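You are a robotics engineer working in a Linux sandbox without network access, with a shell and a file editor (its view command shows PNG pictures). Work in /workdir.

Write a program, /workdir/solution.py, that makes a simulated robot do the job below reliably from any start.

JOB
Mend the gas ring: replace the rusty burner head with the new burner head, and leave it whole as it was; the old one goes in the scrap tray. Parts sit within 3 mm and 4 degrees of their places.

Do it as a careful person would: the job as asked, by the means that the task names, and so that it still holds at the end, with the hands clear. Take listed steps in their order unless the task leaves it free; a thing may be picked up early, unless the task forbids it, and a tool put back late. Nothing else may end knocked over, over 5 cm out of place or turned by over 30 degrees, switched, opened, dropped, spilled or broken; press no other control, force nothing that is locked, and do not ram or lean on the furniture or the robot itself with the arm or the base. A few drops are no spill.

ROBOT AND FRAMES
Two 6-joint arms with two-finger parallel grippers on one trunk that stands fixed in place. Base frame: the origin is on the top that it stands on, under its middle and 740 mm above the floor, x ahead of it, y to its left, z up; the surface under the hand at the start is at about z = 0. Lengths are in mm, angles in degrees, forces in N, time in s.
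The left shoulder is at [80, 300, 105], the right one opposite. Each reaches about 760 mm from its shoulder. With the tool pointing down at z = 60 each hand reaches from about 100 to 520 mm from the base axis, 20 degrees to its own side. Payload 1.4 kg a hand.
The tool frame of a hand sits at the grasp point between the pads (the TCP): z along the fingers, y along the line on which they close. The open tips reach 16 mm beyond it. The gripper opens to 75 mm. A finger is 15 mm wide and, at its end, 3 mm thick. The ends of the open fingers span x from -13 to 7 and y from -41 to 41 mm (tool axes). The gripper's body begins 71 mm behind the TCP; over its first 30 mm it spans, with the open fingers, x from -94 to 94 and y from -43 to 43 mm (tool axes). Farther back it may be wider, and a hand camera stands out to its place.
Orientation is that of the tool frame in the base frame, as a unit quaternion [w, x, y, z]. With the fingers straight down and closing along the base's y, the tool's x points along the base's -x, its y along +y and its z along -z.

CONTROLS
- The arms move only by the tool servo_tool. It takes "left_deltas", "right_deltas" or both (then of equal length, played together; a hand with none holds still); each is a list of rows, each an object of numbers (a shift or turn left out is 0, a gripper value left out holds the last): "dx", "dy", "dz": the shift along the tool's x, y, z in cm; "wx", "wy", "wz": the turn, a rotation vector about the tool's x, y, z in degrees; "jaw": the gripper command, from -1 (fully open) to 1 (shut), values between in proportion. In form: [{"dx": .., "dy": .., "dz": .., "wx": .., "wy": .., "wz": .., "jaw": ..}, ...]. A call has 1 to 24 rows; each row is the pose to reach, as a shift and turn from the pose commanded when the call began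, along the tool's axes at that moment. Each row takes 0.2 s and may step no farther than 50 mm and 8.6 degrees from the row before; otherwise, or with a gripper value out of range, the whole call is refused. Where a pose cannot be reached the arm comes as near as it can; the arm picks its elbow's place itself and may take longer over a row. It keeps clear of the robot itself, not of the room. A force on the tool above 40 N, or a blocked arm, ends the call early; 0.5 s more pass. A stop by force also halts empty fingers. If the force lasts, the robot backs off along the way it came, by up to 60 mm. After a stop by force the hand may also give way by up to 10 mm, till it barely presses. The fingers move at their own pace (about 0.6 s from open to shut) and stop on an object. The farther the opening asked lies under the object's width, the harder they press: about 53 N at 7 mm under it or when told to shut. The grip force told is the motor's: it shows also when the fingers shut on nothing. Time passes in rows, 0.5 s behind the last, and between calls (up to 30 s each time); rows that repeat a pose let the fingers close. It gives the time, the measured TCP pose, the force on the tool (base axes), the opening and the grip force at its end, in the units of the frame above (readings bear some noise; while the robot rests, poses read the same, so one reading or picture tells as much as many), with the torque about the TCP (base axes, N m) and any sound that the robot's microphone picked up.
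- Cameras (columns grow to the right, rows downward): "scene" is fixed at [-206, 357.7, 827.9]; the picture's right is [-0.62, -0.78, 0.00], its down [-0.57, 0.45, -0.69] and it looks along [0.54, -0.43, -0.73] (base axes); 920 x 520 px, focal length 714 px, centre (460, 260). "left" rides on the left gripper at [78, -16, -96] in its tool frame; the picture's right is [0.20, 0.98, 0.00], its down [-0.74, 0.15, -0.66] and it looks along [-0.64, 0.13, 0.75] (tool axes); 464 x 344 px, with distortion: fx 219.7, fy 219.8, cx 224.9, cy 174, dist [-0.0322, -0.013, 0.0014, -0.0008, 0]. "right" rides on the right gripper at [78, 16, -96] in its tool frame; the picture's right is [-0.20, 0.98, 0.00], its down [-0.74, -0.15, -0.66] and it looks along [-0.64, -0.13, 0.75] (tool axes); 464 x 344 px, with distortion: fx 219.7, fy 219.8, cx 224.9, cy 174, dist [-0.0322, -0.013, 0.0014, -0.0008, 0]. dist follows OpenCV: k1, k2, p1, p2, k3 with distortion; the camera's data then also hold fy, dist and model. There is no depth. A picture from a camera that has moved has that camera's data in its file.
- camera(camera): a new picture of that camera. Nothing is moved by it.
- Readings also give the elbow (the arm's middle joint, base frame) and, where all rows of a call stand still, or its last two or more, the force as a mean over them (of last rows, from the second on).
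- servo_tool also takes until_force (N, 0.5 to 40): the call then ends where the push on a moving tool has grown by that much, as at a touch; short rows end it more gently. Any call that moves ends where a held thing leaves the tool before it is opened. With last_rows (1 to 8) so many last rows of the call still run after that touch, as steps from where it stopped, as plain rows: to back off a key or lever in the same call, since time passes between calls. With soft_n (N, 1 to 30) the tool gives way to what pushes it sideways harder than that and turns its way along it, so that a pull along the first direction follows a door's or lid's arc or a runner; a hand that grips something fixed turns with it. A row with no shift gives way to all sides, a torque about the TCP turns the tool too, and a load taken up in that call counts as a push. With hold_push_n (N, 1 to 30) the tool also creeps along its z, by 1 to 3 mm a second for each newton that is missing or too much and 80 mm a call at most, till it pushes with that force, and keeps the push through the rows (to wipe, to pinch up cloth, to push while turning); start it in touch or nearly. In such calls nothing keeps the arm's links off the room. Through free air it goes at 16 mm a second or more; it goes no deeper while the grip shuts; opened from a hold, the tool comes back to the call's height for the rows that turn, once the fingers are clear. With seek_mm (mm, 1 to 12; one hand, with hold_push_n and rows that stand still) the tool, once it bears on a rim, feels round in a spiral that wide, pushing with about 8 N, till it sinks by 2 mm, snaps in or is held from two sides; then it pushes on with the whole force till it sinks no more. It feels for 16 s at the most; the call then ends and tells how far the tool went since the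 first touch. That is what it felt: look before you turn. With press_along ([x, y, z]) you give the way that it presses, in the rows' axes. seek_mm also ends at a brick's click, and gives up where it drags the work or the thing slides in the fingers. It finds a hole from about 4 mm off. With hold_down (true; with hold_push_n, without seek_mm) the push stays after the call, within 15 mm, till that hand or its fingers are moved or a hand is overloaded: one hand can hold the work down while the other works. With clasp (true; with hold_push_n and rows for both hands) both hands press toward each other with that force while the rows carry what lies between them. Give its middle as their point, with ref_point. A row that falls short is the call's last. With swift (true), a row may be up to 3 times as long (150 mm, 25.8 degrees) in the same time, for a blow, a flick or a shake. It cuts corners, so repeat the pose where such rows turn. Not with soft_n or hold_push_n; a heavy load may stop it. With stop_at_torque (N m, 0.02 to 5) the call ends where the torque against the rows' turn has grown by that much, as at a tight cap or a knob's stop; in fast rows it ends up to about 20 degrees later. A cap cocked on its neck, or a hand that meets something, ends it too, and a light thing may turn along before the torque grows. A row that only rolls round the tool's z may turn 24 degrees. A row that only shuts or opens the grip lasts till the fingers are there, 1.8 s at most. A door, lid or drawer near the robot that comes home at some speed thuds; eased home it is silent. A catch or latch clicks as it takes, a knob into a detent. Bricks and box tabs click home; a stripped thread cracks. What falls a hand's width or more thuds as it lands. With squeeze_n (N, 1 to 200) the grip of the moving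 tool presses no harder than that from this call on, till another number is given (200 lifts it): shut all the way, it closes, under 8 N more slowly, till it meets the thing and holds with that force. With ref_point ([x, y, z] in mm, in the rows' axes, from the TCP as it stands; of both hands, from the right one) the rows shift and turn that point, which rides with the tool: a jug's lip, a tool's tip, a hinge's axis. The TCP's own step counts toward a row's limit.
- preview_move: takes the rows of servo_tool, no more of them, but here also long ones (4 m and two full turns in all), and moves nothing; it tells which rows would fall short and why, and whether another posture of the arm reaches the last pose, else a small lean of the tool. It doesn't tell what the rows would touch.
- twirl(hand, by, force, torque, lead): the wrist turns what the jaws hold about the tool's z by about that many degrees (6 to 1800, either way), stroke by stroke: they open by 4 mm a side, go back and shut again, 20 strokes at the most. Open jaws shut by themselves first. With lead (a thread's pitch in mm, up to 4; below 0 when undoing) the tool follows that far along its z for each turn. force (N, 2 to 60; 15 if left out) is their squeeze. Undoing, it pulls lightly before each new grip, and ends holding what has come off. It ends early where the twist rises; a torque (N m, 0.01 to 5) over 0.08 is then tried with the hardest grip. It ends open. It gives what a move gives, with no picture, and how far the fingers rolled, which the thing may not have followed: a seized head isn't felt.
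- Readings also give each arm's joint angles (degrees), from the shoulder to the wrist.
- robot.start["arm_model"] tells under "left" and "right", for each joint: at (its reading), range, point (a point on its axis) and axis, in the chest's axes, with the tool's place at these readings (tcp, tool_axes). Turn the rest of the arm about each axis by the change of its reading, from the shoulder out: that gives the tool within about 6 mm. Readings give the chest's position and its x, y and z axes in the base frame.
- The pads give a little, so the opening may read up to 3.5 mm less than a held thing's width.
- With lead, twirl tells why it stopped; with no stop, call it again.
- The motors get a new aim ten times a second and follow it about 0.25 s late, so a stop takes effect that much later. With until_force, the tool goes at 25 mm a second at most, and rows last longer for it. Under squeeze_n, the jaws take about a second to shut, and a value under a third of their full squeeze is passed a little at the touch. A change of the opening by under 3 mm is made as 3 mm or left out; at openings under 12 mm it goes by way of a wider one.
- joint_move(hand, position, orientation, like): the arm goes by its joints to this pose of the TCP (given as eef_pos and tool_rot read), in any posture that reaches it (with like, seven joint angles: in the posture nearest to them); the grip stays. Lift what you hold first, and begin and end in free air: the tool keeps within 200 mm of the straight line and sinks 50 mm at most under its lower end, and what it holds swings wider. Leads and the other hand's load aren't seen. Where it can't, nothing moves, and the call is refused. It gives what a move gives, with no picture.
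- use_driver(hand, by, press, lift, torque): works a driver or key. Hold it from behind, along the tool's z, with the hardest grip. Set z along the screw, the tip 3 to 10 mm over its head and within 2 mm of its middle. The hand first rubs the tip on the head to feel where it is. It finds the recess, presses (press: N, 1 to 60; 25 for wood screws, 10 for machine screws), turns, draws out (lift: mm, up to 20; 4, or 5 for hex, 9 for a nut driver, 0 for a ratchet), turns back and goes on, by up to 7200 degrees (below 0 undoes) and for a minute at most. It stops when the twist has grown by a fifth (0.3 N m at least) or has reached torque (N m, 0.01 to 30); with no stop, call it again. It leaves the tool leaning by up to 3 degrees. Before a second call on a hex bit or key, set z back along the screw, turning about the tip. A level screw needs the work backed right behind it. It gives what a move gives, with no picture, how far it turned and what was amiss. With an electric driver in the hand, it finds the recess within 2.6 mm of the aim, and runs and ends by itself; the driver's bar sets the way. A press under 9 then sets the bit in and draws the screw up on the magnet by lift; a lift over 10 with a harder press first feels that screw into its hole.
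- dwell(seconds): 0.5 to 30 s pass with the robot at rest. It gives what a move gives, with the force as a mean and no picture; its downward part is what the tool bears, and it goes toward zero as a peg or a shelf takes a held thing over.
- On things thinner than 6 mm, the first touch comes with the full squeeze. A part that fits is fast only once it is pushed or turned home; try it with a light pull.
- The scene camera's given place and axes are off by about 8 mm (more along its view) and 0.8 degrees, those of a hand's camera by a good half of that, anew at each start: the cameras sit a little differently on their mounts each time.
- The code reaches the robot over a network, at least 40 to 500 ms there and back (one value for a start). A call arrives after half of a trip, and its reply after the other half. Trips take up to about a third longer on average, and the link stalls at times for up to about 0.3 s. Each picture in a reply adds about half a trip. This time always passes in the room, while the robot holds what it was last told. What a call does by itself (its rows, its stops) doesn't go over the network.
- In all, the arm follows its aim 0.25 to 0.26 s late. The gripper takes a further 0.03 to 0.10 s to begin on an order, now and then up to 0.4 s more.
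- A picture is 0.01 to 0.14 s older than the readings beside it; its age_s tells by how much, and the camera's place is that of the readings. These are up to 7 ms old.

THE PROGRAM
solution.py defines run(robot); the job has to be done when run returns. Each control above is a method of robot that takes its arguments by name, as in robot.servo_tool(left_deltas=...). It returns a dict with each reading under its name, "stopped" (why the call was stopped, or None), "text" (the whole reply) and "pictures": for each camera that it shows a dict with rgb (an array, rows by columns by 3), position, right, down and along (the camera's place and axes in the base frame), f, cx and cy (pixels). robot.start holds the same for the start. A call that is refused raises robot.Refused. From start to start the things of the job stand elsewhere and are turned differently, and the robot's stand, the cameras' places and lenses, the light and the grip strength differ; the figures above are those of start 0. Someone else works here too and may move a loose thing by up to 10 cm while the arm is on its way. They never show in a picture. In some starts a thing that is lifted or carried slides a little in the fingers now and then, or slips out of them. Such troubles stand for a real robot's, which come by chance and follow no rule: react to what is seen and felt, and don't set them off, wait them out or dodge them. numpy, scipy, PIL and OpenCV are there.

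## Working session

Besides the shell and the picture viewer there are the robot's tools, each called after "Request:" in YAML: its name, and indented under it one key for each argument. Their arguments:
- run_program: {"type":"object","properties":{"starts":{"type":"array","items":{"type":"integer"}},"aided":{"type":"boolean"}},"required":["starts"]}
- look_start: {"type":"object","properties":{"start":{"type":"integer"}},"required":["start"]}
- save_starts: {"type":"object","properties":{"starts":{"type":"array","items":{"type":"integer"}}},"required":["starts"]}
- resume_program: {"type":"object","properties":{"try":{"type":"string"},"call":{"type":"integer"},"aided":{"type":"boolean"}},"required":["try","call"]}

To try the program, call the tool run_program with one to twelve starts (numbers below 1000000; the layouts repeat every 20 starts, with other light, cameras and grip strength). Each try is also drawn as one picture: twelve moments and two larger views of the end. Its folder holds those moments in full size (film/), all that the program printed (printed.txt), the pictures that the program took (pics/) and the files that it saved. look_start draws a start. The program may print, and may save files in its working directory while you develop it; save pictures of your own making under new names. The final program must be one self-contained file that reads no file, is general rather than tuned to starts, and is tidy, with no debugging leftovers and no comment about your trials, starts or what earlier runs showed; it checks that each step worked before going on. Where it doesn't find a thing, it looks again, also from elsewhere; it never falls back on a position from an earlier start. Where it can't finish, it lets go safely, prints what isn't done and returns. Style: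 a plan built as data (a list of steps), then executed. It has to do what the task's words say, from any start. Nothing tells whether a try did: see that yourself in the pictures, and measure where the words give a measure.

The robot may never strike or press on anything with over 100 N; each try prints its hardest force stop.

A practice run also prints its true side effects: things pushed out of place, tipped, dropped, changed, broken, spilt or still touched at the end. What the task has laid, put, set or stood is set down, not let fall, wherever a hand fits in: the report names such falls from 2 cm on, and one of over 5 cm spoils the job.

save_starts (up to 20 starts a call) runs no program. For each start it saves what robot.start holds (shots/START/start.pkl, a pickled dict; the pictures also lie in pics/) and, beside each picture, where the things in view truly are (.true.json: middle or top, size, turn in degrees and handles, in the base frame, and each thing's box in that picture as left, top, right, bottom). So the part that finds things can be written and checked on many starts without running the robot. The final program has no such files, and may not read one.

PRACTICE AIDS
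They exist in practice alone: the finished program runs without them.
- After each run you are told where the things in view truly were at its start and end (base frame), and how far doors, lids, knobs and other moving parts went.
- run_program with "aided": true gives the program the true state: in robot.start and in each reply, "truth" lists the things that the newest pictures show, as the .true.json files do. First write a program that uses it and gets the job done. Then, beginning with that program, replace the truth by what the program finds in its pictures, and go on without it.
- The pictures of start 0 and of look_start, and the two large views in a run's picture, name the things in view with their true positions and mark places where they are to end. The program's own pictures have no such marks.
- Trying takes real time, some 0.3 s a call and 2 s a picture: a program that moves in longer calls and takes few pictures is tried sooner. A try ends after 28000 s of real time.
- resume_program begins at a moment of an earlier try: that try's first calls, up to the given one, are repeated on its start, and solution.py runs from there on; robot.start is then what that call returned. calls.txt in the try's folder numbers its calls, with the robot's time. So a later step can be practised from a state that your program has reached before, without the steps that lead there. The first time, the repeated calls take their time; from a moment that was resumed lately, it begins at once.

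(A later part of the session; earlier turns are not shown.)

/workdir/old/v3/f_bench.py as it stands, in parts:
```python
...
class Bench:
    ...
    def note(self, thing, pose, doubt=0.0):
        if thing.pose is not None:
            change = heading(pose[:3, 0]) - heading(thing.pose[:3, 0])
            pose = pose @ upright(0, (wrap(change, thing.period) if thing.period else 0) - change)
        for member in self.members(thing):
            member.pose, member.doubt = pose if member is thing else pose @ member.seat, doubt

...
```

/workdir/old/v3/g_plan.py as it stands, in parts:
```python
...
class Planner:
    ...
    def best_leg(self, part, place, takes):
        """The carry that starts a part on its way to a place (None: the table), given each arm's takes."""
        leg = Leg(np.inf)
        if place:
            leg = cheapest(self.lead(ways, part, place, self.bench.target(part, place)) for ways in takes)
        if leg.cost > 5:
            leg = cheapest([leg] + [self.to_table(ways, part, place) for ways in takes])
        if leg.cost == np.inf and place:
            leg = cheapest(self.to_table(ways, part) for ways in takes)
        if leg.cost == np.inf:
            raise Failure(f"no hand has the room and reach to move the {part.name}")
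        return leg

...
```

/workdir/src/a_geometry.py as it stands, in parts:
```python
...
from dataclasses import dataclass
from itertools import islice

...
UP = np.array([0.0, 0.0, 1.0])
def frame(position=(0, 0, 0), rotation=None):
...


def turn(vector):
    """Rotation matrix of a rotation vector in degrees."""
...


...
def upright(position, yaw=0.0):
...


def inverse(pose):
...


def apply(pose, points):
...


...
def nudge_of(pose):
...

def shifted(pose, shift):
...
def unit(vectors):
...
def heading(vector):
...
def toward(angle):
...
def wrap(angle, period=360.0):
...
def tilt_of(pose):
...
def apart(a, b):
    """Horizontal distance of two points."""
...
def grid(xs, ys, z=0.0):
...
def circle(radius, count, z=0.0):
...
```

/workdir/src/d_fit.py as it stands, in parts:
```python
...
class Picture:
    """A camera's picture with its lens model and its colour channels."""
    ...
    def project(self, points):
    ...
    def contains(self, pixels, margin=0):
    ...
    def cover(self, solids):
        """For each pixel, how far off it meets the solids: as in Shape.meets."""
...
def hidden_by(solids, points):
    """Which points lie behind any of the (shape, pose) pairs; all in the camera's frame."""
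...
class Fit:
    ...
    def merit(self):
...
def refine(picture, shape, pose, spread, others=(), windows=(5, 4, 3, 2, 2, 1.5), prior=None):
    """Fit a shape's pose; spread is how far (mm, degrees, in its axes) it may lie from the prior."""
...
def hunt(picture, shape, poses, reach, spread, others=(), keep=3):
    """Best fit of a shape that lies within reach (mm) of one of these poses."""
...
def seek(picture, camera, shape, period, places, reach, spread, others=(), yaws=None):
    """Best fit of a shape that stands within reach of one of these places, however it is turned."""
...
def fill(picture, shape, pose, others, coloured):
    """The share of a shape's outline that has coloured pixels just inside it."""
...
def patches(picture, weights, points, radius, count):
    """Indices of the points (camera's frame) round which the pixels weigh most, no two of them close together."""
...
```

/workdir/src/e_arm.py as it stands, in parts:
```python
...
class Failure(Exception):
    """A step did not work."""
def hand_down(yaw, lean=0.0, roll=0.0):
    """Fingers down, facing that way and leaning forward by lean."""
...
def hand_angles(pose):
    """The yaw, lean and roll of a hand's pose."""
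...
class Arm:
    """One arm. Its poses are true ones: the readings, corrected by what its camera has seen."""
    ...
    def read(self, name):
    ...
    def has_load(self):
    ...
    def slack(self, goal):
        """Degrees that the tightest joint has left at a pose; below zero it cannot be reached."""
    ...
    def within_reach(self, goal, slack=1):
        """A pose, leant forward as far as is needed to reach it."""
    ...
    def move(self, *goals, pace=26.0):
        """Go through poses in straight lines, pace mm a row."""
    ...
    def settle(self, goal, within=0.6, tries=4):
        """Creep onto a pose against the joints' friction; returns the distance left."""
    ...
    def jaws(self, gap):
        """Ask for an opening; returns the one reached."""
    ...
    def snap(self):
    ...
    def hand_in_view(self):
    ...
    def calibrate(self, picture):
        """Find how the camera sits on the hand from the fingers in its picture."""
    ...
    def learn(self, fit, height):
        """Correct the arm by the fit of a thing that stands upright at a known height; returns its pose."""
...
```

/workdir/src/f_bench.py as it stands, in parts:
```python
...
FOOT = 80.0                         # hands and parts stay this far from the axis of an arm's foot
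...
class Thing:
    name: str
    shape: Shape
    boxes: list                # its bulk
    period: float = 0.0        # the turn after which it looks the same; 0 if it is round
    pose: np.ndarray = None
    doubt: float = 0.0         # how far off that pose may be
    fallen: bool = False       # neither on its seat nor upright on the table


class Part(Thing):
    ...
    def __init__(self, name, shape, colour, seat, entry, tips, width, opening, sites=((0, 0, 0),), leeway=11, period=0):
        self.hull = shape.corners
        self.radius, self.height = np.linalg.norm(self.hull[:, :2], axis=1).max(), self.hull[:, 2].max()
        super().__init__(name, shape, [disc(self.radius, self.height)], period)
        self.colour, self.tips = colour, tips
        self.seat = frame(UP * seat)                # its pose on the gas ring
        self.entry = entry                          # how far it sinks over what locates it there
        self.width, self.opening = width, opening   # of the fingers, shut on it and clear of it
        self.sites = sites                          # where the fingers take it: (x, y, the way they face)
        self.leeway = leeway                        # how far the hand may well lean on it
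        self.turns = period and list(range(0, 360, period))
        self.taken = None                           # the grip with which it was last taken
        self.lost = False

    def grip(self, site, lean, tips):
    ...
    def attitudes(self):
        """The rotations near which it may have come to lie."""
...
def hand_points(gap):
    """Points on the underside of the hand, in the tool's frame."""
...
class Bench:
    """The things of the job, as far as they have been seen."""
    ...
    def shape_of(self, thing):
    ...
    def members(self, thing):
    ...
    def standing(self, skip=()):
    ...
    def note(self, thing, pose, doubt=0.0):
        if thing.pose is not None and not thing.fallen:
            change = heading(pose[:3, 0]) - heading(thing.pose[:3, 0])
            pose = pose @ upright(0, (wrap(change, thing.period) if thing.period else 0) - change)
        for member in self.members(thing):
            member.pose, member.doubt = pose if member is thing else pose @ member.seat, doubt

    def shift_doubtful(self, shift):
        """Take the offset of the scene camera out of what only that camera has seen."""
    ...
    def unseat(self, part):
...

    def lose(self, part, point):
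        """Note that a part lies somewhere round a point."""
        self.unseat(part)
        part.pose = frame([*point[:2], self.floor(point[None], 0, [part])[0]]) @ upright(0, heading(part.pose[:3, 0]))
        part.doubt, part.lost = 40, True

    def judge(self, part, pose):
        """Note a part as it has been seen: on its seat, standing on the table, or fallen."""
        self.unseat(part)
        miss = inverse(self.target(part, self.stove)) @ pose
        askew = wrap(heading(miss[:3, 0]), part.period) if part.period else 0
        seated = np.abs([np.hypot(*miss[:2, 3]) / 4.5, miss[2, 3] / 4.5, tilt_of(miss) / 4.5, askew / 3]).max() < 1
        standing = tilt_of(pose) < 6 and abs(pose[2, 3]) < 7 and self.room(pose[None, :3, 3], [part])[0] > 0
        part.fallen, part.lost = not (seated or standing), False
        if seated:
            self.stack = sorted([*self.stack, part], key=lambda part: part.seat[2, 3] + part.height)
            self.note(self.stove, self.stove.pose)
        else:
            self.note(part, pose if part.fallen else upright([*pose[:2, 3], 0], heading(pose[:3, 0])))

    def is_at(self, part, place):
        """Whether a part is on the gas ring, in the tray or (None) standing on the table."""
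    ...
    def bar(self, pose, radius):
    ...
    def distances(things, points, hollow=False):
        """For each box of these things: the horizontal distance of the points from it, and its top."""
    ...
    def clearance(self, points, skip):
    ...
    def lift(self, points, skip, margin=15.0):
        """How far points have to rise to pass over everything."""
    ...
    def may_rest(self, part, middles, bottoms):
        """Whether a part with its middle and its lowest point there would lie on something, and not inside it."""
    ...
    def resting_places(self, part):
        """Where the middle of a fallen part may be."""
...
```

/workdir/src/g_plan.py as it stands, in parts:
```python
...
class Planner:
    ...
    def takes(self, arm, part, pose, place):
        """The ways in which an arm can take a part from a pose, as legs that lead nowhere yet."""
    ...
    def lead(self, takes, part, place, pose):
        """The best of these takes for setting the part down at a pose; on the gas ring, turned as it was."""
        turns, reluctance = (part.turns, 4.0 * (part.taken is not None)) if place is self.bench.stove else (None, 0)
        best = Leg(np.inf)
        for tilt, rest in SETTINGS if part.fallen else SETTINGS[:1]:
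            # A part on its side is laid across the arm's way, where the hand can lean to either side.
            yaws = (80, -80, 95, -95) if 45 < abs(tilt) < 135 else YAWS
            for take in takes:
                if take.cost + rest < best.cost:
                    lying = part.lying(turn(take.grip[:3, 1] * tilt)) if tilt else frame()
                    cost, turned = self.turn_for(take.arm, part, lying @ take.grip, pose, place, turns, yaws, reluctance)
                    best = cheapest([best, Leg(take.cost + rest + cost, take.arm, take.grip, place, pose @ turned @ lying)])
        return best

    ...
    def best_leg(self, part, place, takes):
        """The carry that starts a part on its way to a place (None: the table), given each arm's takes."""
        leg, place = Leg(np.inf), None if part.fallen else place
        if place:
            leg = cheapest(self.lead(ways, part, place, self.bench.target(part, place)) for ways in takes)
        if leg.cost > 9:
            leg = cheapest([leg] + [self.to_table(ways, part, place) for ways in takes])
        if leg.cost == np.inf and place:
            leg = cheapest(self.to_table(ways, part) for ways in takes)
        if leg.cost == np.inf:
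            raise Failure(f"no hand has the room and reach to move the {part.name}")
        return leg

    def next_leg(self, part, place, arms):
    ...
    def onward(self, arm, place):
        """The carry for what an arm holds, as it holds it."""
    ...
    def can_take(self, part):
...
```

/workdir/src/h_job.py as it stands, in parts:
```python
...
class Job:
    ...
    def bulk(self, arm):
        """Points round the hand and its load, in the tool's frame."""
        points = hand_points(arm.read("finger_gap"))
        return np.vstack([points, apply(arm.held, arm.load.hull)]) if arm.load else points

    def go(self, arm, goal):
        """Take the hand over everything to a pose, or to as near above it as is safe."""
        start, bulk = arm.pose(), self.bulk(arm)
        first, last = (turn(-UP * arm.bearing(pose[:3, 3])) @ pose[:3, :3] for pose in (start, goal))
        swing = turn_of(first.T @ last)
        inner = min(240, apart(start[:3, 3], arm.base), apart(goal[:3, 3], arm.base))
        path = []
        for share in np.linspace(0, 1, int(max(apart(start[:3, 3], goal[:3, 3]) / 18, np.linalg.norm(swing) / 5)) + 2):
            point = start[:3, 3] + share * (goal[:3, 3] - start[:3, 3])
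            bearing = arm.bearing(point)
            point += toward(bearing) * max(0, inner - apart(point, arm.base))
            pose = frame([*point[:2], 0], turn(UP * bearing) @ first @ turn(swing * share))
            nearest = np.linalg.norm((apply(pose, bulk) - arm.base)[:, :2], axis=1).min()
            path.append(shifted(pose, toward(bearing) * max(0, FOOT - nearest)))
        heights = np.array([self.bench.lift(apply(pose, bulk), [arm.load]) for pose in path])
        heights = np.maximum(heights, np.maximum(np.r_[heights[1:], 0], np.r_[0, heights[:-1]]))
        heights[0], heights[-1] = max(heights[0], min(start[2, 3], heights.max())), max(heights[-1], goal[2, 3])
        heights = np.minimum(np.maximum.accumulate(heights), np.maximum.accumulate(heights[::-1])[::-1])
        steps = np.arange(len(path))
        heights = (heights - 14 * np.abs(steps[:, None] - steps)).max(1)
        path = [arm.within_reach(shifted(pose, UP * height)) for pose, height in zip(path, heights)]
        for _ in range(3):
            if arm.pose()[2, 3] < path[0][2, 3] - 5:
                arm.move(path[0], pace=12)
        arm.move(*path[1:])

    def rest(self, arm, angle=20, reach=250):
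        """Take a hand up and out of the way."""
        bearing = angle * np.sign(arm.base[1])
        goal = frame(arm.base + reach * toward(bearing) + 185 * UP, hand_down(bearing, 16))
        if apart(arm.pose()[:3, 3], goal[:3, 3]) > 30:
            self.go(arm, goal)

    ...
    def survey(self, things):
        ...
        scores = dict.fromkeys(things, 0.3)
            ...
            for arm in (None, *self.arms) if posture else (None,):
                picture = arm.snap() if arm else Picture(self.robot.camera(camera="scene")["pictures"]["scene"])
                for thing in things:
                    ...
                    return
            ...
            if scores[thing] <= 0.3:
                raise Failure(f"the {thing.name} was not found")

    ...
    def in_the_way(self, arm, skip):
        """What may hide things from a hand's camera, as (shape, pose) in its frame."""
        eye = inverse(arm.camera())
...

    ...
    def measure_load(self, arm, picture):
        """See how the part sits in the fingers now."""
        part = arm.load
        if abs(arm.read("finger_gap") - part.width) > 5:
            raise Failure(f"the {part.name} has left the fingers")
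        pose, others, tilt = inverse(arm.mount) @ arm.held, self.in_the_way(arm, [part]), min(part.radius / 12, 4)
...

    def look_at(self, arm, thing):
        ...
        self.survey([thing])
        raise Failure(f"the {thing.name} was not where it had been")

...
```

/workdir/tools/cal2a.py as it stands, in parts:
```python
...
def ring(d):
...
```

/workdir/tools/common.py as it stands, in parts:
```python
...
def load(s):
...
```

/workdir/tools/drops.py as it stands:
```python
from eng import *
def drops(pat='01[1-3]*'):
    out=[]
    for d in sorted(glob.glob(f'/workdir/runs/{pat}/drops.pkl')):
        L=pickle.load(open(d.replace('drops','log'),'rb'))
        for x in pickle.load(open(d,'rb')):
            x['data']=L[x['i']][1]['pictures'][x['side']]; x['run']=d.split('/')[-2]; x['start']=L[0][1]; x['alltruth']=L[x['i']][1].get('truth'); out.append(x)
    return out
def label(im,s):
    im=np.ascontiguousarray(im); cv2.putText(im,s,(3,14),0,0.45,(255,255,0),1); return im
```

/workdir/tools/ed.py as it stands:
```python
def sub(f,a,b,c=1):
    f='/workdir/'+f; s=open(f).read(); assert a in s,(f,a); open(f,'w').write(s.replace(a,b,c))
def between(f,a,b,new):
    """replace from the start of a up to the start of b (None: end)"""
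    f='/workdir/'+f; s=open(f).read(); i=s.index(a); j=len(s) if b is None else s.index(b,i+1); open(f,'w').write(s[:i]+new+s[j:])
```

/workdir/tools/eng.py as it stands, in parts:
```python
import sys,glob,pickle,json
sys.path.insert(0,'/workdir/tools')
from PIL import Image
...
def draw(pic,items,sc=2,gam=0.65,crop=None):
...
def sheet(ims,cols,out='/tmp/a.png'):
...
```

```bash
cd /workdir && cat > /tmp/e.py <<'E'
import sys; sys.path.insert(0,'/workdir/tools')
from ed import *
sub('src/g_plan.py','if leg.cost > 9:','if leg.cost > 5:')
sub('src/g_plan.py','''        turns, reluctance = (part.turns, 4.0 * (part.taken is not None)) if place is self.bench.stove else (None, 0)
''','''        turns, reluctance = None, 0
        if place is self.bench.stove:
            turns, reluctance = part.turns, 6 if part.period else 2 * (part.taken is not None)
''')
f='src/f_bench.py'
sub(f,'if thing.pose is not None and not thing.fallen:','if thing.pose is not None:')
between(f,'    def lose(','    def judge(','''    def lose(self, part, pose):
        """Note that a part lies somewhere round where it had this pose."""
        self.unseat(part)
        part.pose = upright([*pose[:2, 3], self.floor(pose[None, :3, 3], 0, [part])[0]], heading(pose[:3, 0]))
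        part.doubt, part.lost = 40, True

''')
E
python /tmp/e.py
cat > src/h_sight.py <<'E'


# ---------------------------------------------------------------- getting about and seeing

FOUND = 0.45    # score of a fit from which a thing counts as seen where it is expected
SURE = 0.6      # and from which it does anywhere


class Lookout:
    """The robot as it moves over the bench and looks at what is there."""

    def __init__(self, robot):
        self.robot, self.readings = robot, dict(robot.start)
        self.arms = [Arm(robot, side, self.readings) for side in ("left", "right")]
        self.bench = Bench([arm.base for arm in self.arms])

    # -- getting about

    def bulk(self, arm):
        """Points round the hand and its load, in the tool's frame."""
        points = hand_points(arm.read("finger_gap"))
        return np.vstack([points, apply(arm.held, arm.load.hull)]) if arm.load else points

    def passable(self, arm, pose):
        """A pose, moved off the arm's own foot and raised till the hand is over everything."""
        bulk = self.bulk(arm)
        nearest = np.linalg.norm((apply(pose, bulk) - arm.base)[:, :2], axis=1).min()
        pose = shifted(pose, toward(arm.bearing(pose[:3, 3])) * max(0, FOOT - nearest))
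        return shifted(pose, UP * self.bench.lift(apply(pose, bulk), [arm.load]))

    def go(self, arm, goal):
        """Take the hand over everything to a pose, or to as near above it as is safe."""
        start = arm.pose()
        first, last = (wrap(hand_angles(pose) - [arm.bearing(pose[:3, 3]), 0, 0]) for pose in (start, goal))
        inner = min(240, apart(start[:3, 3], arm.base), apart(goal[:3, 3], arm.base))
        path = []
        for share in np.linspace(0, 1, int(max(apart(start[:3, 3], goal[:3, 3]) / 18, np.linalg.norm(last - first) / 5)) + 2):
            point = start[:3, 3] + share * (goal[:3, 3] - start[:3, 3])
            bearing = arm.bearing(point)
            point += toward(bearing) * max(0, inner - apart(point, arm.base))
            path.append(self.passable(arm, frame([*point[:2], 0], hand_down(*first + share * (last - first) + [bearing, 0, 0]))))
        heights = np.array([pose[2, 3] for pose in path])
        heights = np.maximum(heights, np.maximum(np.r_[heights[1:], 0], np.r_[0, heights[:-1]]))
        heights[0], heights[-1] = max(heights[0], min(start[2, 3], heights.max())), max(heights[-1], goal[2, 3])
        heights = np.minimum(np.maximum.accumulate(heights), np.maximum.accumulate(heights[::-1])[::-1])
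        steps = np.arange(len(path))
        heights = (heights - 14 * np.abs(steps[:, None] - steps)).max(1)
        path = [arm.within_reach(frame([*pose[:2, 3], height], pose[:3, :3])) for pose, height in zip(path, heights)]
        for _ in range(3):
            if arm.pose()[2, 3] < path[0][2, 3] - 5:
                arm.move(path[0], pace=12)
        arm.move(*path[1:])

    def rest(self, arm, angle=20, reach=250):
        """Take a hand up and out of the way."""
        bearing = angle * np.sign(arm.base[1])
        goal = frame(arm.base + reach * toward(bearing) + 185 * UP, hand_down(bearing, 16))
        if apart(arm.pose()[:3, 3], goal[:3, 3]) > 30:
            self.go(arm, goal)

    def make_way(self, arm):
        for other in self.arms:
            if other is not arm:
                self.rest(other)

    def view(self, thing, points, height, arm=None):
        """Bring an open hand to where its camera has a free view of points on a thing; returns that arm."""
        centre, options = points.mean(0), []
        arm = arm or min(self.arms, key=lambda arm: apart(arm.base, centre))
        self.make_way(arm)
        if arm.read("finger_gap") < 65:
            arm.jaws(75)
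        for askew, (lean, beyond, cost) in product((0, 45, -45, 85, -85), ((12, -25, 0), (0, 10, 0.6), (0, 45, 1.2))):
            yaw = arm.bearing(centre) + askew
            point = centre + beyond * toward(yaw) + height * UP
            point -= toward(arm.bearing(point)) * max(0, apart(point, arm.base) - 480)
            goal = arm.within_reach(self.passable(arm, frame(point, hand_down(yaw, lean))))
            cost += abs(askew) / 70 + np.linalg.norm(goal[:3, 3] - point) / 50 + 20 * (arm.slack(goal) < 0)
            cost += 20 * (self.bench.clearance(apply(goal, self.bulk(arm)), []) < -2)
            options.append((cost - 8 * self.in_sight(arm, goal, thing, points).mean(), goal))
        self.go(arm, min(options, key=lambda option: option[0])[1])
        return arm

    # -- seeing

    def in_the_way(self, arm, skip, pose=None):
        """What may hide things from a hand's camera, as (shape, pose) in its frame."""
        pose = arm.pose() if pose is None else pose
        eye = inverse(pose @ arm.mount)
        others = [(thing.shape, eye @ thing.pose) for thing in self.bench.standing([arm.load, *skip])
                  if self.bench.distances([thing], pose[None, :3, 3])[0].min() < 200 and not thing.lost]
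        if arm.load and arm.load not in skip:
            others.append((arm.load.shape, inverse(arm.mount) @ arm.held))
        return others + [arm.hand_in_view()]

    def in_sight(self, arm, pose, thing, points):
        """Which points on a thing a hand's camera would see well with the hand at this pose."""
        points = apply(inverse(pose @ arm.mount), points)
        seen = (points[:, 2] > 20) & (np.linalg.norm(points, axis=1) < 380) & arm.lens.contains(arm.lens.project(points), 8)
        seen[seen] = ~hidden_by(self.in_the_way(arm, self.bench.members(thing), pose), points[seen])
        return seen

    def survey(self, things):
        """Find standing things anywhere on the table, with the arms in one posture after another."""
        scores = dict.fromkeys(things, 0.3)
        for posture in (None, (20, 250), (-25, 260), (-50, 230), (0, 330)):
            for arm in self.arms if posture else ():
                self.rest(arm, *posture)
            for arm in (None, *self.arms) if posture else (None,):
                picture = arm.snap() if arm else Picture(self.robot.camera(camera="scene")["pictures"]["scene"])
                for thing in things:
                    if scores[thing] < SURE:
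                        scores[thing] = self.find_anywhere(thing, picture, arm, scores[thing])
                if min(scores.values()) >= SURE:
                    return
        for thing in things:
            if scores[thing] <= 0.3:
                raise Failure(f"the {thing.name} was not found")

    def find_anywhere(self, thing, picture, arm, to_beat):
        """Look for a standing thing all over the table; returns the best score that it has had."""
        camera, shape, board = arm.camera() if arm else picture.told, self.bench.shape_of(thing), thing is self.bench.leaflet
        others = [(other.shape, inverse(camera) @ other.pose) for other in self.bench.standing(self.bench.members(thing))]
        places = grid(np.arange(400, 701, 120) if board else np.arange(110, 601, 120), np.arange(-480, 481, 120))
        fit = seek(picture, camera, shape, thing.period, places, 60, [10, 10, 4, 1.5, 1.5, 6 if thing.period else 0.01],
                   others + [arm.hand_in_view()] if arm else others, np.arange(-114, -65, 6) if board else None)
        if fit.score <= to_beat or fit.count < max(45, len(shape.edges) / 10):
            return to_beat
        pose = camera @ fit.pose
        self.bench.note(thing, upright([*pose[:2, 3], 0], heading(pose[:3, 0])), 45)
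        return fit.score

    def fit_near(self, arm, picture, thing, pose, reach, spread):
        """The fit of a thing that should have about this pose; spread is (aside, up, tilt)."""
        aside, up, tilt = spread
        return hunt(picture, self.bench.shape_of(thing), [inverse(arm.camera()) @ pose], reach,
                    [aside, aside, up, tilt, tilt, 4 if thing.period else 0.01], self.in_the_way(arm, self.bench.members(thing)))

    def recognise(self, arm, picture, thing):
        """Look for a thing round its last place; if it stands upright, correct the arm by it."""
        fit = self.fit_near(arm, picture, thing, thing.pose, 16, (8, 8, 6) if thing.fallen else (10, 6, 2.5))
        if (thing.doubt or fit.score < FOUND) and not thing.fallen:
            span = np.arange(-100, 101, 50)
            fit = seek(picture, arm.camera(), self.bench.shape_of(thing), thing.period, thing.pose[:3, 3] + grid(span, span), 26,
                       [10, 10, 6, 2.5, 2.5, 5 if thing.period else 0.01], self.in_the_way(arm, self.bench.members(thing)))
        if fit.score < FOUND or fit.count < 40:
            return False
        self.bench.note(thing, arm.camera() @ fit.pose if thing.fallen else arm.learn(fit, thing.pose[2, 3]))
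        return True

    def measure_load(self, arm, picture):
        """See how the part sits in the fingers now."""
        part = arm.load
        if not arm.has_load():
            raise Failure(f"the {part.name} has left the fingers")
        unmoved = refine(picture, part.shape, inverse(arm.mount) @ arm.held, [0.01] * 6, self.in_the_way(arm, [part]), (1.5,))
        fit = self.fit_near(arm, picture, part, arm.pose() @ arm.held, 9, (3, 2, min(part.radius / 12, 4)))
        if fit.score > max(FOUND, unmoved.score + 0.1):
            arm.held = arm.mount @ fit.pose

    def look_at(self, arm, thing):
        """Find a thing from where the hand is, else from farther off; returns how far it was off."""
        before, doubt, start = thing.pose, thing.doubt, arm.pose()
        ahead, aside = toward(arm.bearing(start[:3, 3])), toward(arm.bearing(start[:3, 3]) + 90)
        shifts = [] if thing in self.bench.parts else [50 * UP - 30 * ahead, *(70 * UP - 90 * ahead + 60 * aside * side for side in (1, -1))]
        for shift in (None, *shifts):
            if shift is not None:
                self.go(arm, shifted(start, shift))
            picture = arm.snap()
            if arm.load:
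                self.measure_load(arm, picture)
            if self.recognise(arm, picture, thing):
                shift = thing.pose[:3, 3] - before[:3, 3]
                if doubt > 30 and thing is self.bench.stove:
                    self.bench.shift_doubtful(shift)
                return float(np.linalg.norm(shift))
        if thing in self.bench.parts:
            self.bench.lose(thing, thing.pose)
        else:
            self.survey([thing])
        raise Failure(f"the {thing.name} was not where it had been")

    def is_bare(self, arm, picture, point, radius):
        """Whether the table shows no edges round a point."""
        span = np.arange(-radius, radius + 1, 2.0)
        points = grid(span, span)
        points = apply(inverse(arm.camera()), points[np.linalg.norm(points, axis=1) < radius] + [*point[:2], 0])
        pixels = np.round(picture.project(points)).astype(int)
        covered = cv2.dilate((picture.cover(self.in_the_way(arm, [])).min(0) < 400).astype(np.uint8), np.ones((17, 17), np.uint8))
        column, row = pixels[picture.contains(pixels)].T
        slopes = np.linalg.norm(picture.slopes(2)[row, column], axis=2)[covered[row, column] == 0]
        return np.sum((slopes > [0.17, 0.16, 0.06, 0.06, 0.06]).any(1)) < 12

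    # -- finding what has fallen

    def spot(self, arm, picture, part, places):
        """The fit of a part that lies anyhow with its middle near one of these places; None if it is not there."""
        camera, others, coloured = arm.camera(), self.in_the_way(arm, [part]), picture.coloured(part.colour)
        weights = coloured * np.where(picture.cover(others).argmin(0) == 1, 0.3, 1)    # known dark things count less
        lying, fits = [part.lying(rotation) for rotation in part.attitudes()], []
        for place in places[patches(picture, weights, apply(inverse(camera), places), part.radius, 7)]:
            sight, floor = place - camera[:3, 3], place[2] - part.height / 2
            middles = [place + sight * (floor + part.middle(pose)[2] - place[2]) / min(sight[2], -20) for pose in lying]
            poses = [inverse(camera) @ shifted(pose, [*middle[:2], floor]) for pose, middle in zip(lying, middles)]
            fits.append(hunt(picture, part.shape, poses, 8 + part.radius / 3, [8, 8, 8, 12, 12, 6 if part.period else 0.01], others, 12))
        for fit in sorted(fits, key=Fit.merit, reverse=True):
            pose = camera @ fit.pose
            if (fit.score > FOUND and fit.count >= 40 and fill(picture, part.shape, fit.pose, others, coloured) > 0.6
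                    and self.bench.may_rest(part, part.middle(pose)[None], apply(pose, part.hull)[:, 2].min())[0]):
                return fit
        return None

    def search(self, part):
        """Look for a lost part, first where it is likeliest; what seems to be it is looked at again from close by."""
        places = self.bench.resting_places(part)
        chance = (np.linalg.norm((places - part.pose[:3, 3])[:, :2], axis=1) + 60) ** -3
        chance[np.min([np.linalg.norm(places - arm.base, axis=1) for arm in self.arms], 0) > 620] = 0
        for _ in range(16):
            likeliest = places[chance.argmax()]
            arm = self.view(part, likeliest + circle(part.radius, 12), 110)
            seen = self.in_sight(arm, arm.pose(), part, places)
            fit = self.spot(arm, arm.snap(), part, places[seen])
            if fit and self.confirm(part, arm.camera() @ fit.pose, places):
                return
            chance[seen | (np.linalg.norm(places - likeliest, axis=1) < 40)] *= 0.02
        raise Failure(f"the {part.name} was not found")

    def confirm(self, part, pose, places):
        """Whether a part is near a pose; if so, it is noted as it lies."""
        middle, seat = part.middle(pose), self.bench.target(part, self.bench.stove)
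        arm = self.view(part, apply(pose, part.hull), 25 + part.radius)
        picture = arm.snap()
        if apart(middle, seat[:3, 3]) < 170:
            self.recognise(arm, picture, self.bench.stove)
        fit = self.spot(arm, picture, part, places[np.linalg.norm((places - middle)[:, :2], axis=1) < 45])
        if apart(middle, seat[:3, 3]) < 25:
            seated = self.fit_near(arm, picture, part, self.bench.target(part, self.bench.stove), 8, (4, 2, 2))
            fit = seated if seated.score > FOUND and not (fit and 0.92 * fit.merit() > seated.merit()) else fit
        if fit:
            self.bench.judge(part, arm.camera() @ fit.pose)
        return bool(fit)
E
git mv 2>/dev/null; rm src/h_job.py
cat > src/i_job.py <<'E'


# ---------------------------------------------------------------- handling the parts

class Job(Lookout):
    def __init__(self, robot):
        super().__init__(robot)
        self.planner = Planner(self.bench, self.arms)

    @staticmethod
    def backed_off(part, tool, beyond):
        """A gripping pose, drawn back till the fingertips are that far clear of the part."""
        if part.fallen:
            return tool @ frame(-UP * (20 + beyond))
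        return shifted(tool, UP * (part.height - part.tips.seated + beyond))

    def line_up(self, part, place):
        """Bring open fingers just over a part; returns the arm and the grip."""
        leg = self.planner.next_leg(part, place, self.arms)
        arm, seen_as = leg.arm, self.bench.stove if part in self.bench.stack else part

        def shows(pose):
            return seen_as is not part or self.in_sight(arm, pose, part, apply(part.pose, part.hull)).mean() > 0.55

        self.make_way(arm)
        arm.jaws(max(part.opening, 50))
        above = self.passable(arm, self.backed_off(part, part.pose @ leg.grip, 30))
        if shows(above):
            self.go(arm, above)
        else:
            self.view(part, apply(part.pose, part.hull), 25 + part.radius, arm)
        self.look_at(arm, seen_as)
        grip = self.planner.next_leg(part, place, [arm]).grip
        arm.jaws(part.opening)
        for _ in range(4):
            hover = self.backed_off(part, part.pose @ grip, 8)
            miss = nudge_of(inverse(arm.pose()) @ hover)
            if apart(hover[:3, 3], arm.pose()[:3, 3]) > 12 or np.linalg.norm(miss[3:]) > 15:
                self.go(arm, hover)
            arm.settle(hover, 1.5)
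            if (not shows(hover) or self.look_at(arm, seen_as) < 4) and apart(hover[:3, 3], arm.pose()[:3, 3]) < 6:
                return arm, grip
        raise Failure(f"the fingers could not be lined up with the {part.name}")

    def pick(self, part, place):
        """Take a part on its way to a place; returns the arm that has it."""
        arm, grip = self.line_up(part, place)
        part.taken = None if part.fallen else grip
        if self.bench.is_at(part, None):
            grip = shifted(grip, UP * (part.tips.standing - part.tips.seated))
        goal = part.pose @ grip
        self.bench.unseat(part)
        arm.load, arm.held = part, inverse(grip)
        arm.move(goal, pace=4)
        if arm.settle(goal, 1.0, 3) > 4.5 or abs(arm.jaws(0) - part.width) > 4:
            self.let_go(arm, lost=True)
            raise Failure(f"the fingers did not shut on the {part.name}")
        arm.move(shifted(arm.pose(), self.way_out(part)), pace=4) if part.fallen else None
        arm.move(shifted(arm.pose(), UP * (part.entry + 10)), pace=6)
        self.measure_load(arm, arm.snap())
        return arm

    def way_out(self, part):
        """The shift that takes a fallen part from under the parts on the gas ring."""
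        outward = (part.middle(part.pose) - self.bench.stove.pose[:3, 3]) * [1, 1, 0]
        points = apply(inverse(self.bench.stove.pose), apply(part.pose, part.hull))
        under = points[points[:, 2] < 85] if self.bench.stack and np.linalg.norm(outward) > 35 else points[:0]
        return unit(outward) * (42 - np.linalg.norm(under[:, :2], axis=1)).max(initial=0) + UP

    def aim(self, arm, leg):
        """Bring the part just above its target; returns the pose at which it will stand there."""
        part, place = arm.load, leg.place
        rise = UP * (part.entry + 8 if place is self.bench.stove else 14)
        self.go(arm, shifted(leg.target @ inverse(arm.held), UP * 35))
        if place is None:
            picture, middle = arm.snap(), part.middle(leg.target)
            self.measure_load(arm, picture)
            if not self.is_bare(arm, picture, middle, part.radius + 10):
                self.bench.bar(frame(middle), part.radius)
                raise Failure(f"the place for the {part.name} is not bare")
            arm.settle(shifted(leg.target @ inverse(arm.held), rise), 2)
            return leg.target
        turned = inverse(self.bench.target(part, place)) @ leg.target
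        for _ in range(6):
            if self.look_at(arm, place) > 25:
                leg = self.planner.onward(arm, place)
                if leg.place is not place:
                    break
                turned = inverse(self.bench.target(part, place)) @ leg.target
            target = self.bench.target(part, place) @ turned
            hover = shifted(target @ inverse(arm.held), rise)
            miss = nudge_of(inverse(shifted(target, rise)) @ arm.pose() @ arm.held)
            if np.abs(miss / [1.2, 1.2, 4, 2.5, 2.5, 1.5 if part.period else 10]).max() < 1:
                return target
            if np.hypot(*miss[:2]) > 12 or abs(miss[5]) > 15:
                self.go(arm, hover)
            arm.settle(hover)
        raise Failure(f"the {part.name} could not be lined up with the {place.name}")

    def lower(self, arm, target):
        """Ease the part down till it stands, and take the push off; returns how far above its target it is."""
        start = arm.pose()
        goal = shifted(target @ inverse(arm.held), -UP)
        arm.move(goal, pace=4)
        asked = start[2, 3] - goal[2, 3]
        for _ in range(4):
            before, asked = arm.pose(), asked + 2
            arm.move(shifted(before, -2 * UP), pace=4)
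            if before[2, 3] - arm.pose()[2, 3] < 0.7:
                break
        above = (arm.pose() @ arm.held)[2, 3] - target[2, 3]
        arm.move(shifted(arm.pose(), UP * (asked - start[2, 3] + arm.pose()[2, 3] - 1)), pace=4)
        return above

    def let_go(self, arm, lost=False):
        """Open the fingers, only a little at first so that they catch on nothing, and draw back."""
        part, arm.load = arm.load, None
        if lost:
            self.bench.lose(part, arm.pose() @ arm.held)
        else:
            arm.jaws(arm.read("finger_gap") + 6)
            arm.move(arm.pose() @ frame(-5 * UP), pace=5)
        arm.jaws(part.opening)
        arm.move(self.backed_off(part, arm.pose(), 15), pace=8)

    def put(self, leg):
        arm, part = leg.arm, leg.arm.load
        target = self.aim(arm, leg)
        # Fingertips that reach deeper than on the gas ring touch down there before the part does.
        allowed = 3.5 + part.tips.seated - part.tips.standing if leg.place is self.bench.stove else 7
        if self.lower(arm, target) > allowed:
            arm.move(shifted(arm.pose(), UP * (part.entry + 8)), pace=6)
            if leg.place is None:
                self.bench.bar(frame(part.middle(target)), part.radius)
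            raise Failure(f"the {part.name} did not go down to its place")
        if not arm.has_load():
            raise Failure(f"the {part.name} has left the fingers")
        self.bench.note(part, target)
        self.let_go(arm)
        self.check(arm, part, leg.place)

    def check(self, arm, part, place):
        """See that a part is as it was put, and on the gas ring that the others still are."""
        arm.jaws(70)
        picture, expected = arm.snap(), {part: part.pose}
        if place:
            self.recognise(arm, picture, place)
            expected = {other: self.bench.target(other, place) for other in [*self.bench.members(place)[1:], part]}
            self.bench.note(part, expected[part])
        for other, pose in expected.items():
            fit = self.fit_near(arm, picture, other, pose, 8, (4, 2, 6 if other.fallen and tilt_of(pose) > 45 else 2.5))
            if other is part and fit.score > FOUND:
                self.bench.judge(part, arm.camera() @ fit.pose)
            elif other is part or fit.count > 60 and fit.score < 0.3:
                self.bench.lose(other, pose)

    def bring(self, part, place):
        """Bring a part to a thing or (None) to a free place on the table, in as many carries as it takes."""
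        for _ in range(5):
            if self.bench.is_at(part, place):
                return
            self.put(self.planner.onward(self.pick(part, place), place))
            self.recover()
        raise Failure(f"the {part.name} keeps ending up wrong")

    def recover(self):
        """Set down what is still held, and find what is lost."""
        for arm in self.arms:
            if arm.has_load():
                self.put(self.planner.onward(arm, None))
            elif arm.load:
                self.let_go(arm, lost=True)
        for part in self.bench.parts:
            if part.lost:
                self.search(part)

    def prepare(self):
        for arm in self.arms:
            arm.calibrate(arm.lens)
        self.survey([thing for thing in self.bench.things.values() if thing not in self.bench.stack])
        stove = self.bench.stove
        self.look_at(self.view(stove, stove.pose[:3, 3] + circle(40, 12, 100), 65), stove)

    def withdraw(self):
        """Set down what is still held, and take the hands away."""
        for arm in self.arms:
            for step in (lambda: arm.has_load() and self.put(self.planner.onward(arm, None)), lambda: self.rest(arm)):
                try:
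                    step()
                except Failure as trouble:
                    print(f"While clearing the hands: {trouble}.")


# ---------------------------------------------------------------- the plan

WHOLE = ("new burner head", "flame ring", "burner cap", "pan support")    # the mended gas ring, from below
SCRAP = "rusty burner head"
PATIENCE = 6                                                              # tries for one and the same trouble


def make_plan(job):
    """The steps that are left, each as (part, place); None stands for a free place on the table."""
    bench = job.bench
    whole, scrap = [bench.things[name] for name in WHOLE], bench.things[SCRAP]
    right = len(list(takewhile(lambda pair: pair[0] is pair[1], zip(whole, bench.stack))))
    scrapped = bench.is_at(scrap, bench.tray)
    fallen = [part for part in bench.parts if part.fallen and not (part is scrap and scrapped)]
    return ([(part, None) for part in fallen if job.planner.can_take(part)]
            + [(part, None) for part in reversed(bench.stack[right:]) if part is not scrap]
            + [(scrap, bench.tray)] * (not scrapped)
            + [(part, bench.stove) for part in whole[right:]])


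def run(robot):
    job, troubles, plan = Job(robot), Counter(), None
    while plan != [] and max(troubles.values(), default=0) < PATIENCE:
        try:
            if plan is None:
                job.prepare()
            job.recover()
            plan = make_plan(job)
            for part, place in plan:
                job.bring(part, place)
                if make_plan(job) != plan[plan.index((part, place)) + 1:]:
                    raise Failure("the parts are not as planned")
        except Failure as trouble:
            print(f"Trouble: {trouble}.")
            troubles[str(trouble)] += 1
    job.withdraw()
    if plan != []:
        print("Not done:", "; ".join(f"{part.name} to the {place.name if place else 'table'}" for part, place in plan or []))
E
python - <<'E'
import sys; sys.path.insert(0,'/workdir/tools')
from ed import *
sub('src/a_geometry.py','import islice','import islice, product, takewhile')
sub('src/f_bench.py','''    fallen: bool = False       # neither on its seat nor upright on the table
''','''    fallen: bool = False       # neither on its seat nor upright on the table
    lost: bool = False         # somewhere round that pose, if anywhere
''')
sub('src/f_bench.py','''        self.lost = False
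''','')
E
cat > tools/spot.py <<'E'
from drops import *
import time
from multiprocessing import Pool
cv2.setNumThreads(1)
np.set_printoptions(precision=1,suppress=True,linewidth=200)
class R: pass
def job_for(x):
    r=R(); r.start=x['start']; j=Job(r); b=j.bench
    arm=j.arms[x['side']=='right']; arm.mount=x['mount']; P=x['camera']@inverse(x['mount']); arm.pose=lambda e=None:P; j.readings[x['side']+'_finger_gap']=x['gap']
    b.stack=[b.things[n] for n in x['stack']]
    for n,p in x['poses'].items(): b.things[n].pose=p
    part=b.things[x['part']]; part.pose=x['lost']; b.lose(part,x['lost'])
    for t in b.parts:
        if t is not part and t.pose is not None and t not in b.stack and t.pose[2,3]>3: t.pose=None
    return j,arm,part
D=drops()
def one(i):
    x=D[i]; j,arm,part=job_for(x); p=Picture(x['data']); t0=time.time(); t=x['truth']
    places=j.bench.resting_places(part)
    if x['tag']=='far' or not t: places=places[j.in_sight(arm,arm.pose(),part,places)]
    else: places=places[np.linalg.norm((places-t['centre'])[:,:2],axis=1)<45]
    fit=j.spot(arm,p,part,places); s=f"{i} {x['run'][-2:]} {x['part'][:12]:12s} {x['tag']:4s} true tilt {t and t['tilt']}: "
    if fit:
        W=arm.camera()@fit.pose; oth=j.in_the_way(arm,[part])
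        s+=f"sc {fit.score:.2f} n{fit.count} fill {fill(p,part.shape,fit.pose,oth,p.coloured(part.colour)):.2f} tilt {tilt_of(W):.0f} low {apply(W,part.hull)[:,2].min():.0f} err {part.middle(W)-t['centre'] if t else part.middle(W)}"
    im=draw(p,[(part.shape,fit.pose,oth)] if fit else [],1)
    return s+f' {time.time()-t0:.0f}s',label(im,f"{i} {x['part']}")
if __name__=='__main__':
    idx=eval(sys.argv[1]) if len(sys.argv)>1 else range(len(D)); ims=[]
    for s,im in Pool(2).imap(one,idx): print(s,flush=True); ims.append(im)
    sheet(ims[:16],4)
E
export OMP_NUM_THREADS=1 OPENBLAS_NUM_THREADS=1; python tools/spot.py
```

```text
0 21 burner cap   far  true tilt 180: sc 0.97 n86 fill 0.96 tilt 2 low -3 err [-4.7 -8.4 -3.1] 5s
1 21 burner cap   near true tilt 180: sc 0.94 n86 fill 0.95 tilt 1 low -2 err [-5.2 -8.6 -1.7] 5s
2 21 burner cap   side true tilt 180: sc 0.80 n86 fill 1.00 tilt 1 low -2 err [-4.3 -7.5 -1.5] 5s
3 21 flame ring   far  true tilt None: sc 0.74 n214 fill 0.94 tilt 179 low -3 err [ 342.8 -185.6    5.1] 4s
4 21 rusty burner far  true tilt None: sc 0.78 n221 fill 1.00 tilt 5 low 60 err [203.5  65.5  78.9] 4s
5 21 new burner h far  true tilt None:  4s
6 22 burner cap   far  true tilt 21: sc 0.66 n88 fill 0.87 tilt 21 low 88 err [13.1  5.1 -1.5] 6s
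7 22 burner cap   near true tilt 21: sc 0.76 n94 fill 0.93 tilt 20 low 90 err [11.5  4.3  0.3] 5s
8 22 burner cap   side true tilt 21: sc 0.65 n65 fill 0.67 tilt 26 low 92 err [5.6 3.  2.8] 5s
9 23 burner cap   far  true tilt 180:  5s
10 23 burner cap   near true tilt 180: sc 0.50 n43 fill 0.64 tilt 112 low -2 err [24.2  8.   7.4] 5s
11 23 burner cap   side true tilt 180:  5s
12 23 flame ring   far  true tilt 33: sc 0.67 n179 fill 0.95 tilt 33 low 57 err [ 8.8 -0.4 -5.3] 4s
13 23 flame ring   near true tilt 33: sc 0.66 n178 fill 0.95 tilt 33 low 60 err [ 5.8 -0.1 -1.8] 4s
14 23 flame ring   side true tilt 33: sc 0.69 n182 fill 0.87 tilt 33 low 61 err [ 4.6 -0.8 -0.5] 4s
15 23 rusty burner far  true tilt 4: sc 0.46 n215 fill 0.63 tilt 1 low 58 err [ 5.  -2.6 -2.2] 3s
16 23 rusty burner near true tilt 4:  3s
17 23 rusty burner side true tilt 4:  3s
18 23 new burner h far  true tilt None: sc 0.81 n192 fill 1.00 tilt 179 low -3 err [ 367.5 -158.1   14.3] 3s
19 25 burner cap   far  true tilt 180: sc 0.71 n89 fill 0.95 tilt 173 low 60 err [20.5  4.6 -1.7] 4s
20 25 burner cap   near true tilt 180: sc 0.69 n78 fill 1.00 tilt 2 low 56 err [21.3  3.2 -5.4] 5s
21 25 burner cap   side true tilt 180: sc 0.73 n122 fill 1.00 tilt 179 low 60 err [18.7  0.9 -2. ] 5s
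22 25 flame ring   far  true tilt None: sc 0.78 n219 fill 0.99 tilt 178 low -4 err [471.1  26.6   4.4] 4s
23 25 rusty burner far  true tilt None: sc 0.76 n225 fill 1.00 tilt 4 low 3 err [214.4 -51.4  21.1] 4s
24 25 new burner h far  true tilt None:  3s
25 26 pan support  far  true tilt 26: sc 0.94 n307 fill 1.00 tilt 26 low 0 err [-4.6  3.6  0.9] 11s
26 26 pan support  near true tilt 26: sc 0.93 n309 fill 1.00 tilt 26 low -0 err [-4.7  3.5  0.7] 5s
27 26 pan support  side true tilt 24:  7s
28 26 burner cap   far  true tilt 0: sc 0.51 n92 fill 0.70 tilt 38 low 64 err [-63.3 199.5  68.1] 5s
29 26 burner cap   near true tilt 0: sc 0.87 n88 fill 1.00 tilt 1 low -1 err [-3.2  1.6 -0.2] 5s
30 26 burner cap   side true tilt 0: sc 0.84 n88 fill 1.00 tilt 1 low 2 err [-4.   1.4  1.9] 5s
31 26 flame ring   far  true tilt 6: sc 0.88 n166 fill 1.00 tilt 6 low 66 err [-5.4  0.7 -0.1] 4s
32 26 flame ring   near true tilt 6: sc 0.84 n169 fill 0.97 tilt 6 low 67 err [-5.8  0.8  0.2] 4s
33 26 flame ring   side true tilt 6: sc 0.83 n168 fill 0.90 tilt 6 low 67 err [-6.4  0.   0.8] 4s
34 26 rusty burner far  true tilt 13: sc 0.78 n223 fill 0.98 tilt 12 low 63 err [-4.   3.9  0.4] 5s
35 26 rusty burner near true tilt 13: sc 0.75 n212 fill 0.97 tilt 13 low 63 err [-3.9  4.   0.5] 5s
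36 26 rusty burner side true tilt 13: sc 0.77 n209 fill 0.99 tilt 13 low 63 err [-4.9  2.9  1. ] 5s
37 26 new burner h far  true tilt 65: sc 0.63 n217 fill 1.00 tilt 64 low 1 err [ 1.5 -0.8  0.2] 3s
38 26 new burner h near true tilt 65: sc 0.61 n211 fill 1.00 tilt 65 low 1 err [ 1.1 -0.4  0.3] 3s
39 26 new burner h side true tilt 65: sc 0.58 n175 fill 0.97 tilt 65 low 1 err [2.  0.4 0.7] 3s
40 27 burner cap   far  true tilt 2: sc 0.86 n68 fill 1.00 tilt 2 low 61 err [ 2.2  1.2 -0.5] 5s
41 27 burner cap   near true tilt 2: sc 0.80 n69 fill 1.00 tilt 2 low 63 err [0.9 1.8 1. ] 4s
42 27 burner cap   side true tilt 2:  4s
43 27 flame ring   far  true tilt 67: sc 0.69 n89 fill 0.93 tilt 68 low 1 err [-1.5  2.8  1.8] 3s
44 27 flame ring   near true tilt 67: sc 0.65 n100 fill 0.87 tilt 67 low -0 err [-0.2  1.9  0.6] 3s
45 27 flame ring   side true tilt 67: sc 0.73 n125 fill 0.98 tilt 67 low -7 err [ 7.2  2.4 -6.7] 3s
46 27 rusty burner far  true tilt 12: sc 0.80 n220 fill 1.00 tilt 12 low 60 err [0.2 2.1 0.9] 3s
47 27 rusty burner near true tilt 12: sc 0.77 n214 fill 1.00 tilt 12 low 61 err [-0.2  1.7  1.4] 3s
48 27 rusty burner side true tilt 12: sc 0.76 n209 fill 1.00 tilt 12 low 62 err [-0.2  1.6  2.2] 3s
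49 27 new burner h far  true tilt 0:  3s
50 27 new burner h near true tilt 0: sc 0.75 n217 fill 1.00 tilt 0 low 1 err [-2.5  3.8  0.3] 4s
51 27 new burner h side true tilt 0: sc 0.73 n208 fill 1.00 tilt 0 low 1 err [-2.7  4.8  0.3] 3s
```

```bash
cd /workdir && export OMP_NUM_THREADS=1 OPENBLAS_NUM_THREADS=1 && cat > /tmp/t.py <<'E'
import sys; sys.path.insert(0,'/workdir/tools')
from spot import *
ims=[]
for i in (0,1,2,19,20,21,29,30,40,41):
    x=D[i]; j,arm,part=job_for(x); p=Picture(x['data']); t=x['truth']
    places=j.bench.resting_places(part); places=places[np.linalg.norm((places-t['centre'])[:,:2],axis=1)<45]
    fit=j.spot(arm,p,part,places); oth=j.in_the_way(arm,[part])
    f2=hunt(p,part.shape,[fit.pose@frame([0,0,25],turn([180,0,0]))],5,[4,4,4,6,6,0.01],oth)
    s=f"{i} true {t['tilt']}"
    for f in sorted((fit,f2),key=lambda f:tilt_of(arm.camera()@f.pose)):
        s+=f' | {tilt_of(arm.camera()@f.pose):.0f} {f.score:.2f} n{f.count} m{f.count*(f.score-0.3):.0f}'
    c=p.project(apply(f.pose,[0,0,11])).astype(int); ims.append(label(draw(p,[(part.shape,f.pose,oth)],4,0.5,(c[0]-35,max(0,c[1]-35),c[0]+35,c[1]+35)),str(i)))
    print(s)
for i in (5,24,49,28,27): ims.append(cv2.resize(np.array(D[i]['data']['rgb']),(280,208)))
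sheet(ims,5)
E
python /tmp/t.py
```

```text
0 true 180 | 2 0.97 n86 m57 | 178 0.86 n117 m66
1 true 180 | 1 0.94 n86 m55 | 179 0.81 n117 m59
2 true 180 | 1 0.80 n86 m43 | 179 0.67 n124 m46
19 true 180 | 2 0.69 n77 m30 | 173 0.71 n89 m36
20 true 180 | 2 0.69 n78 m31 | 177 0.62 n116 m37
21 true 180 | 1 0.82 n82 m43 | 179 0.73 n122 m53
29 true 0 | 1 0.87 n88 m50 | 179 0.67 n126 m47
30 true 0 | 1 0.84 n88 m47 | 179 0.64 n129 m44
40 true 2 | 2 0.86 n68 m38 | 178 0.60 n98 m30
41 true 2 | 2 0.80 n69 m35 | 178 0.57 n99 m26
```

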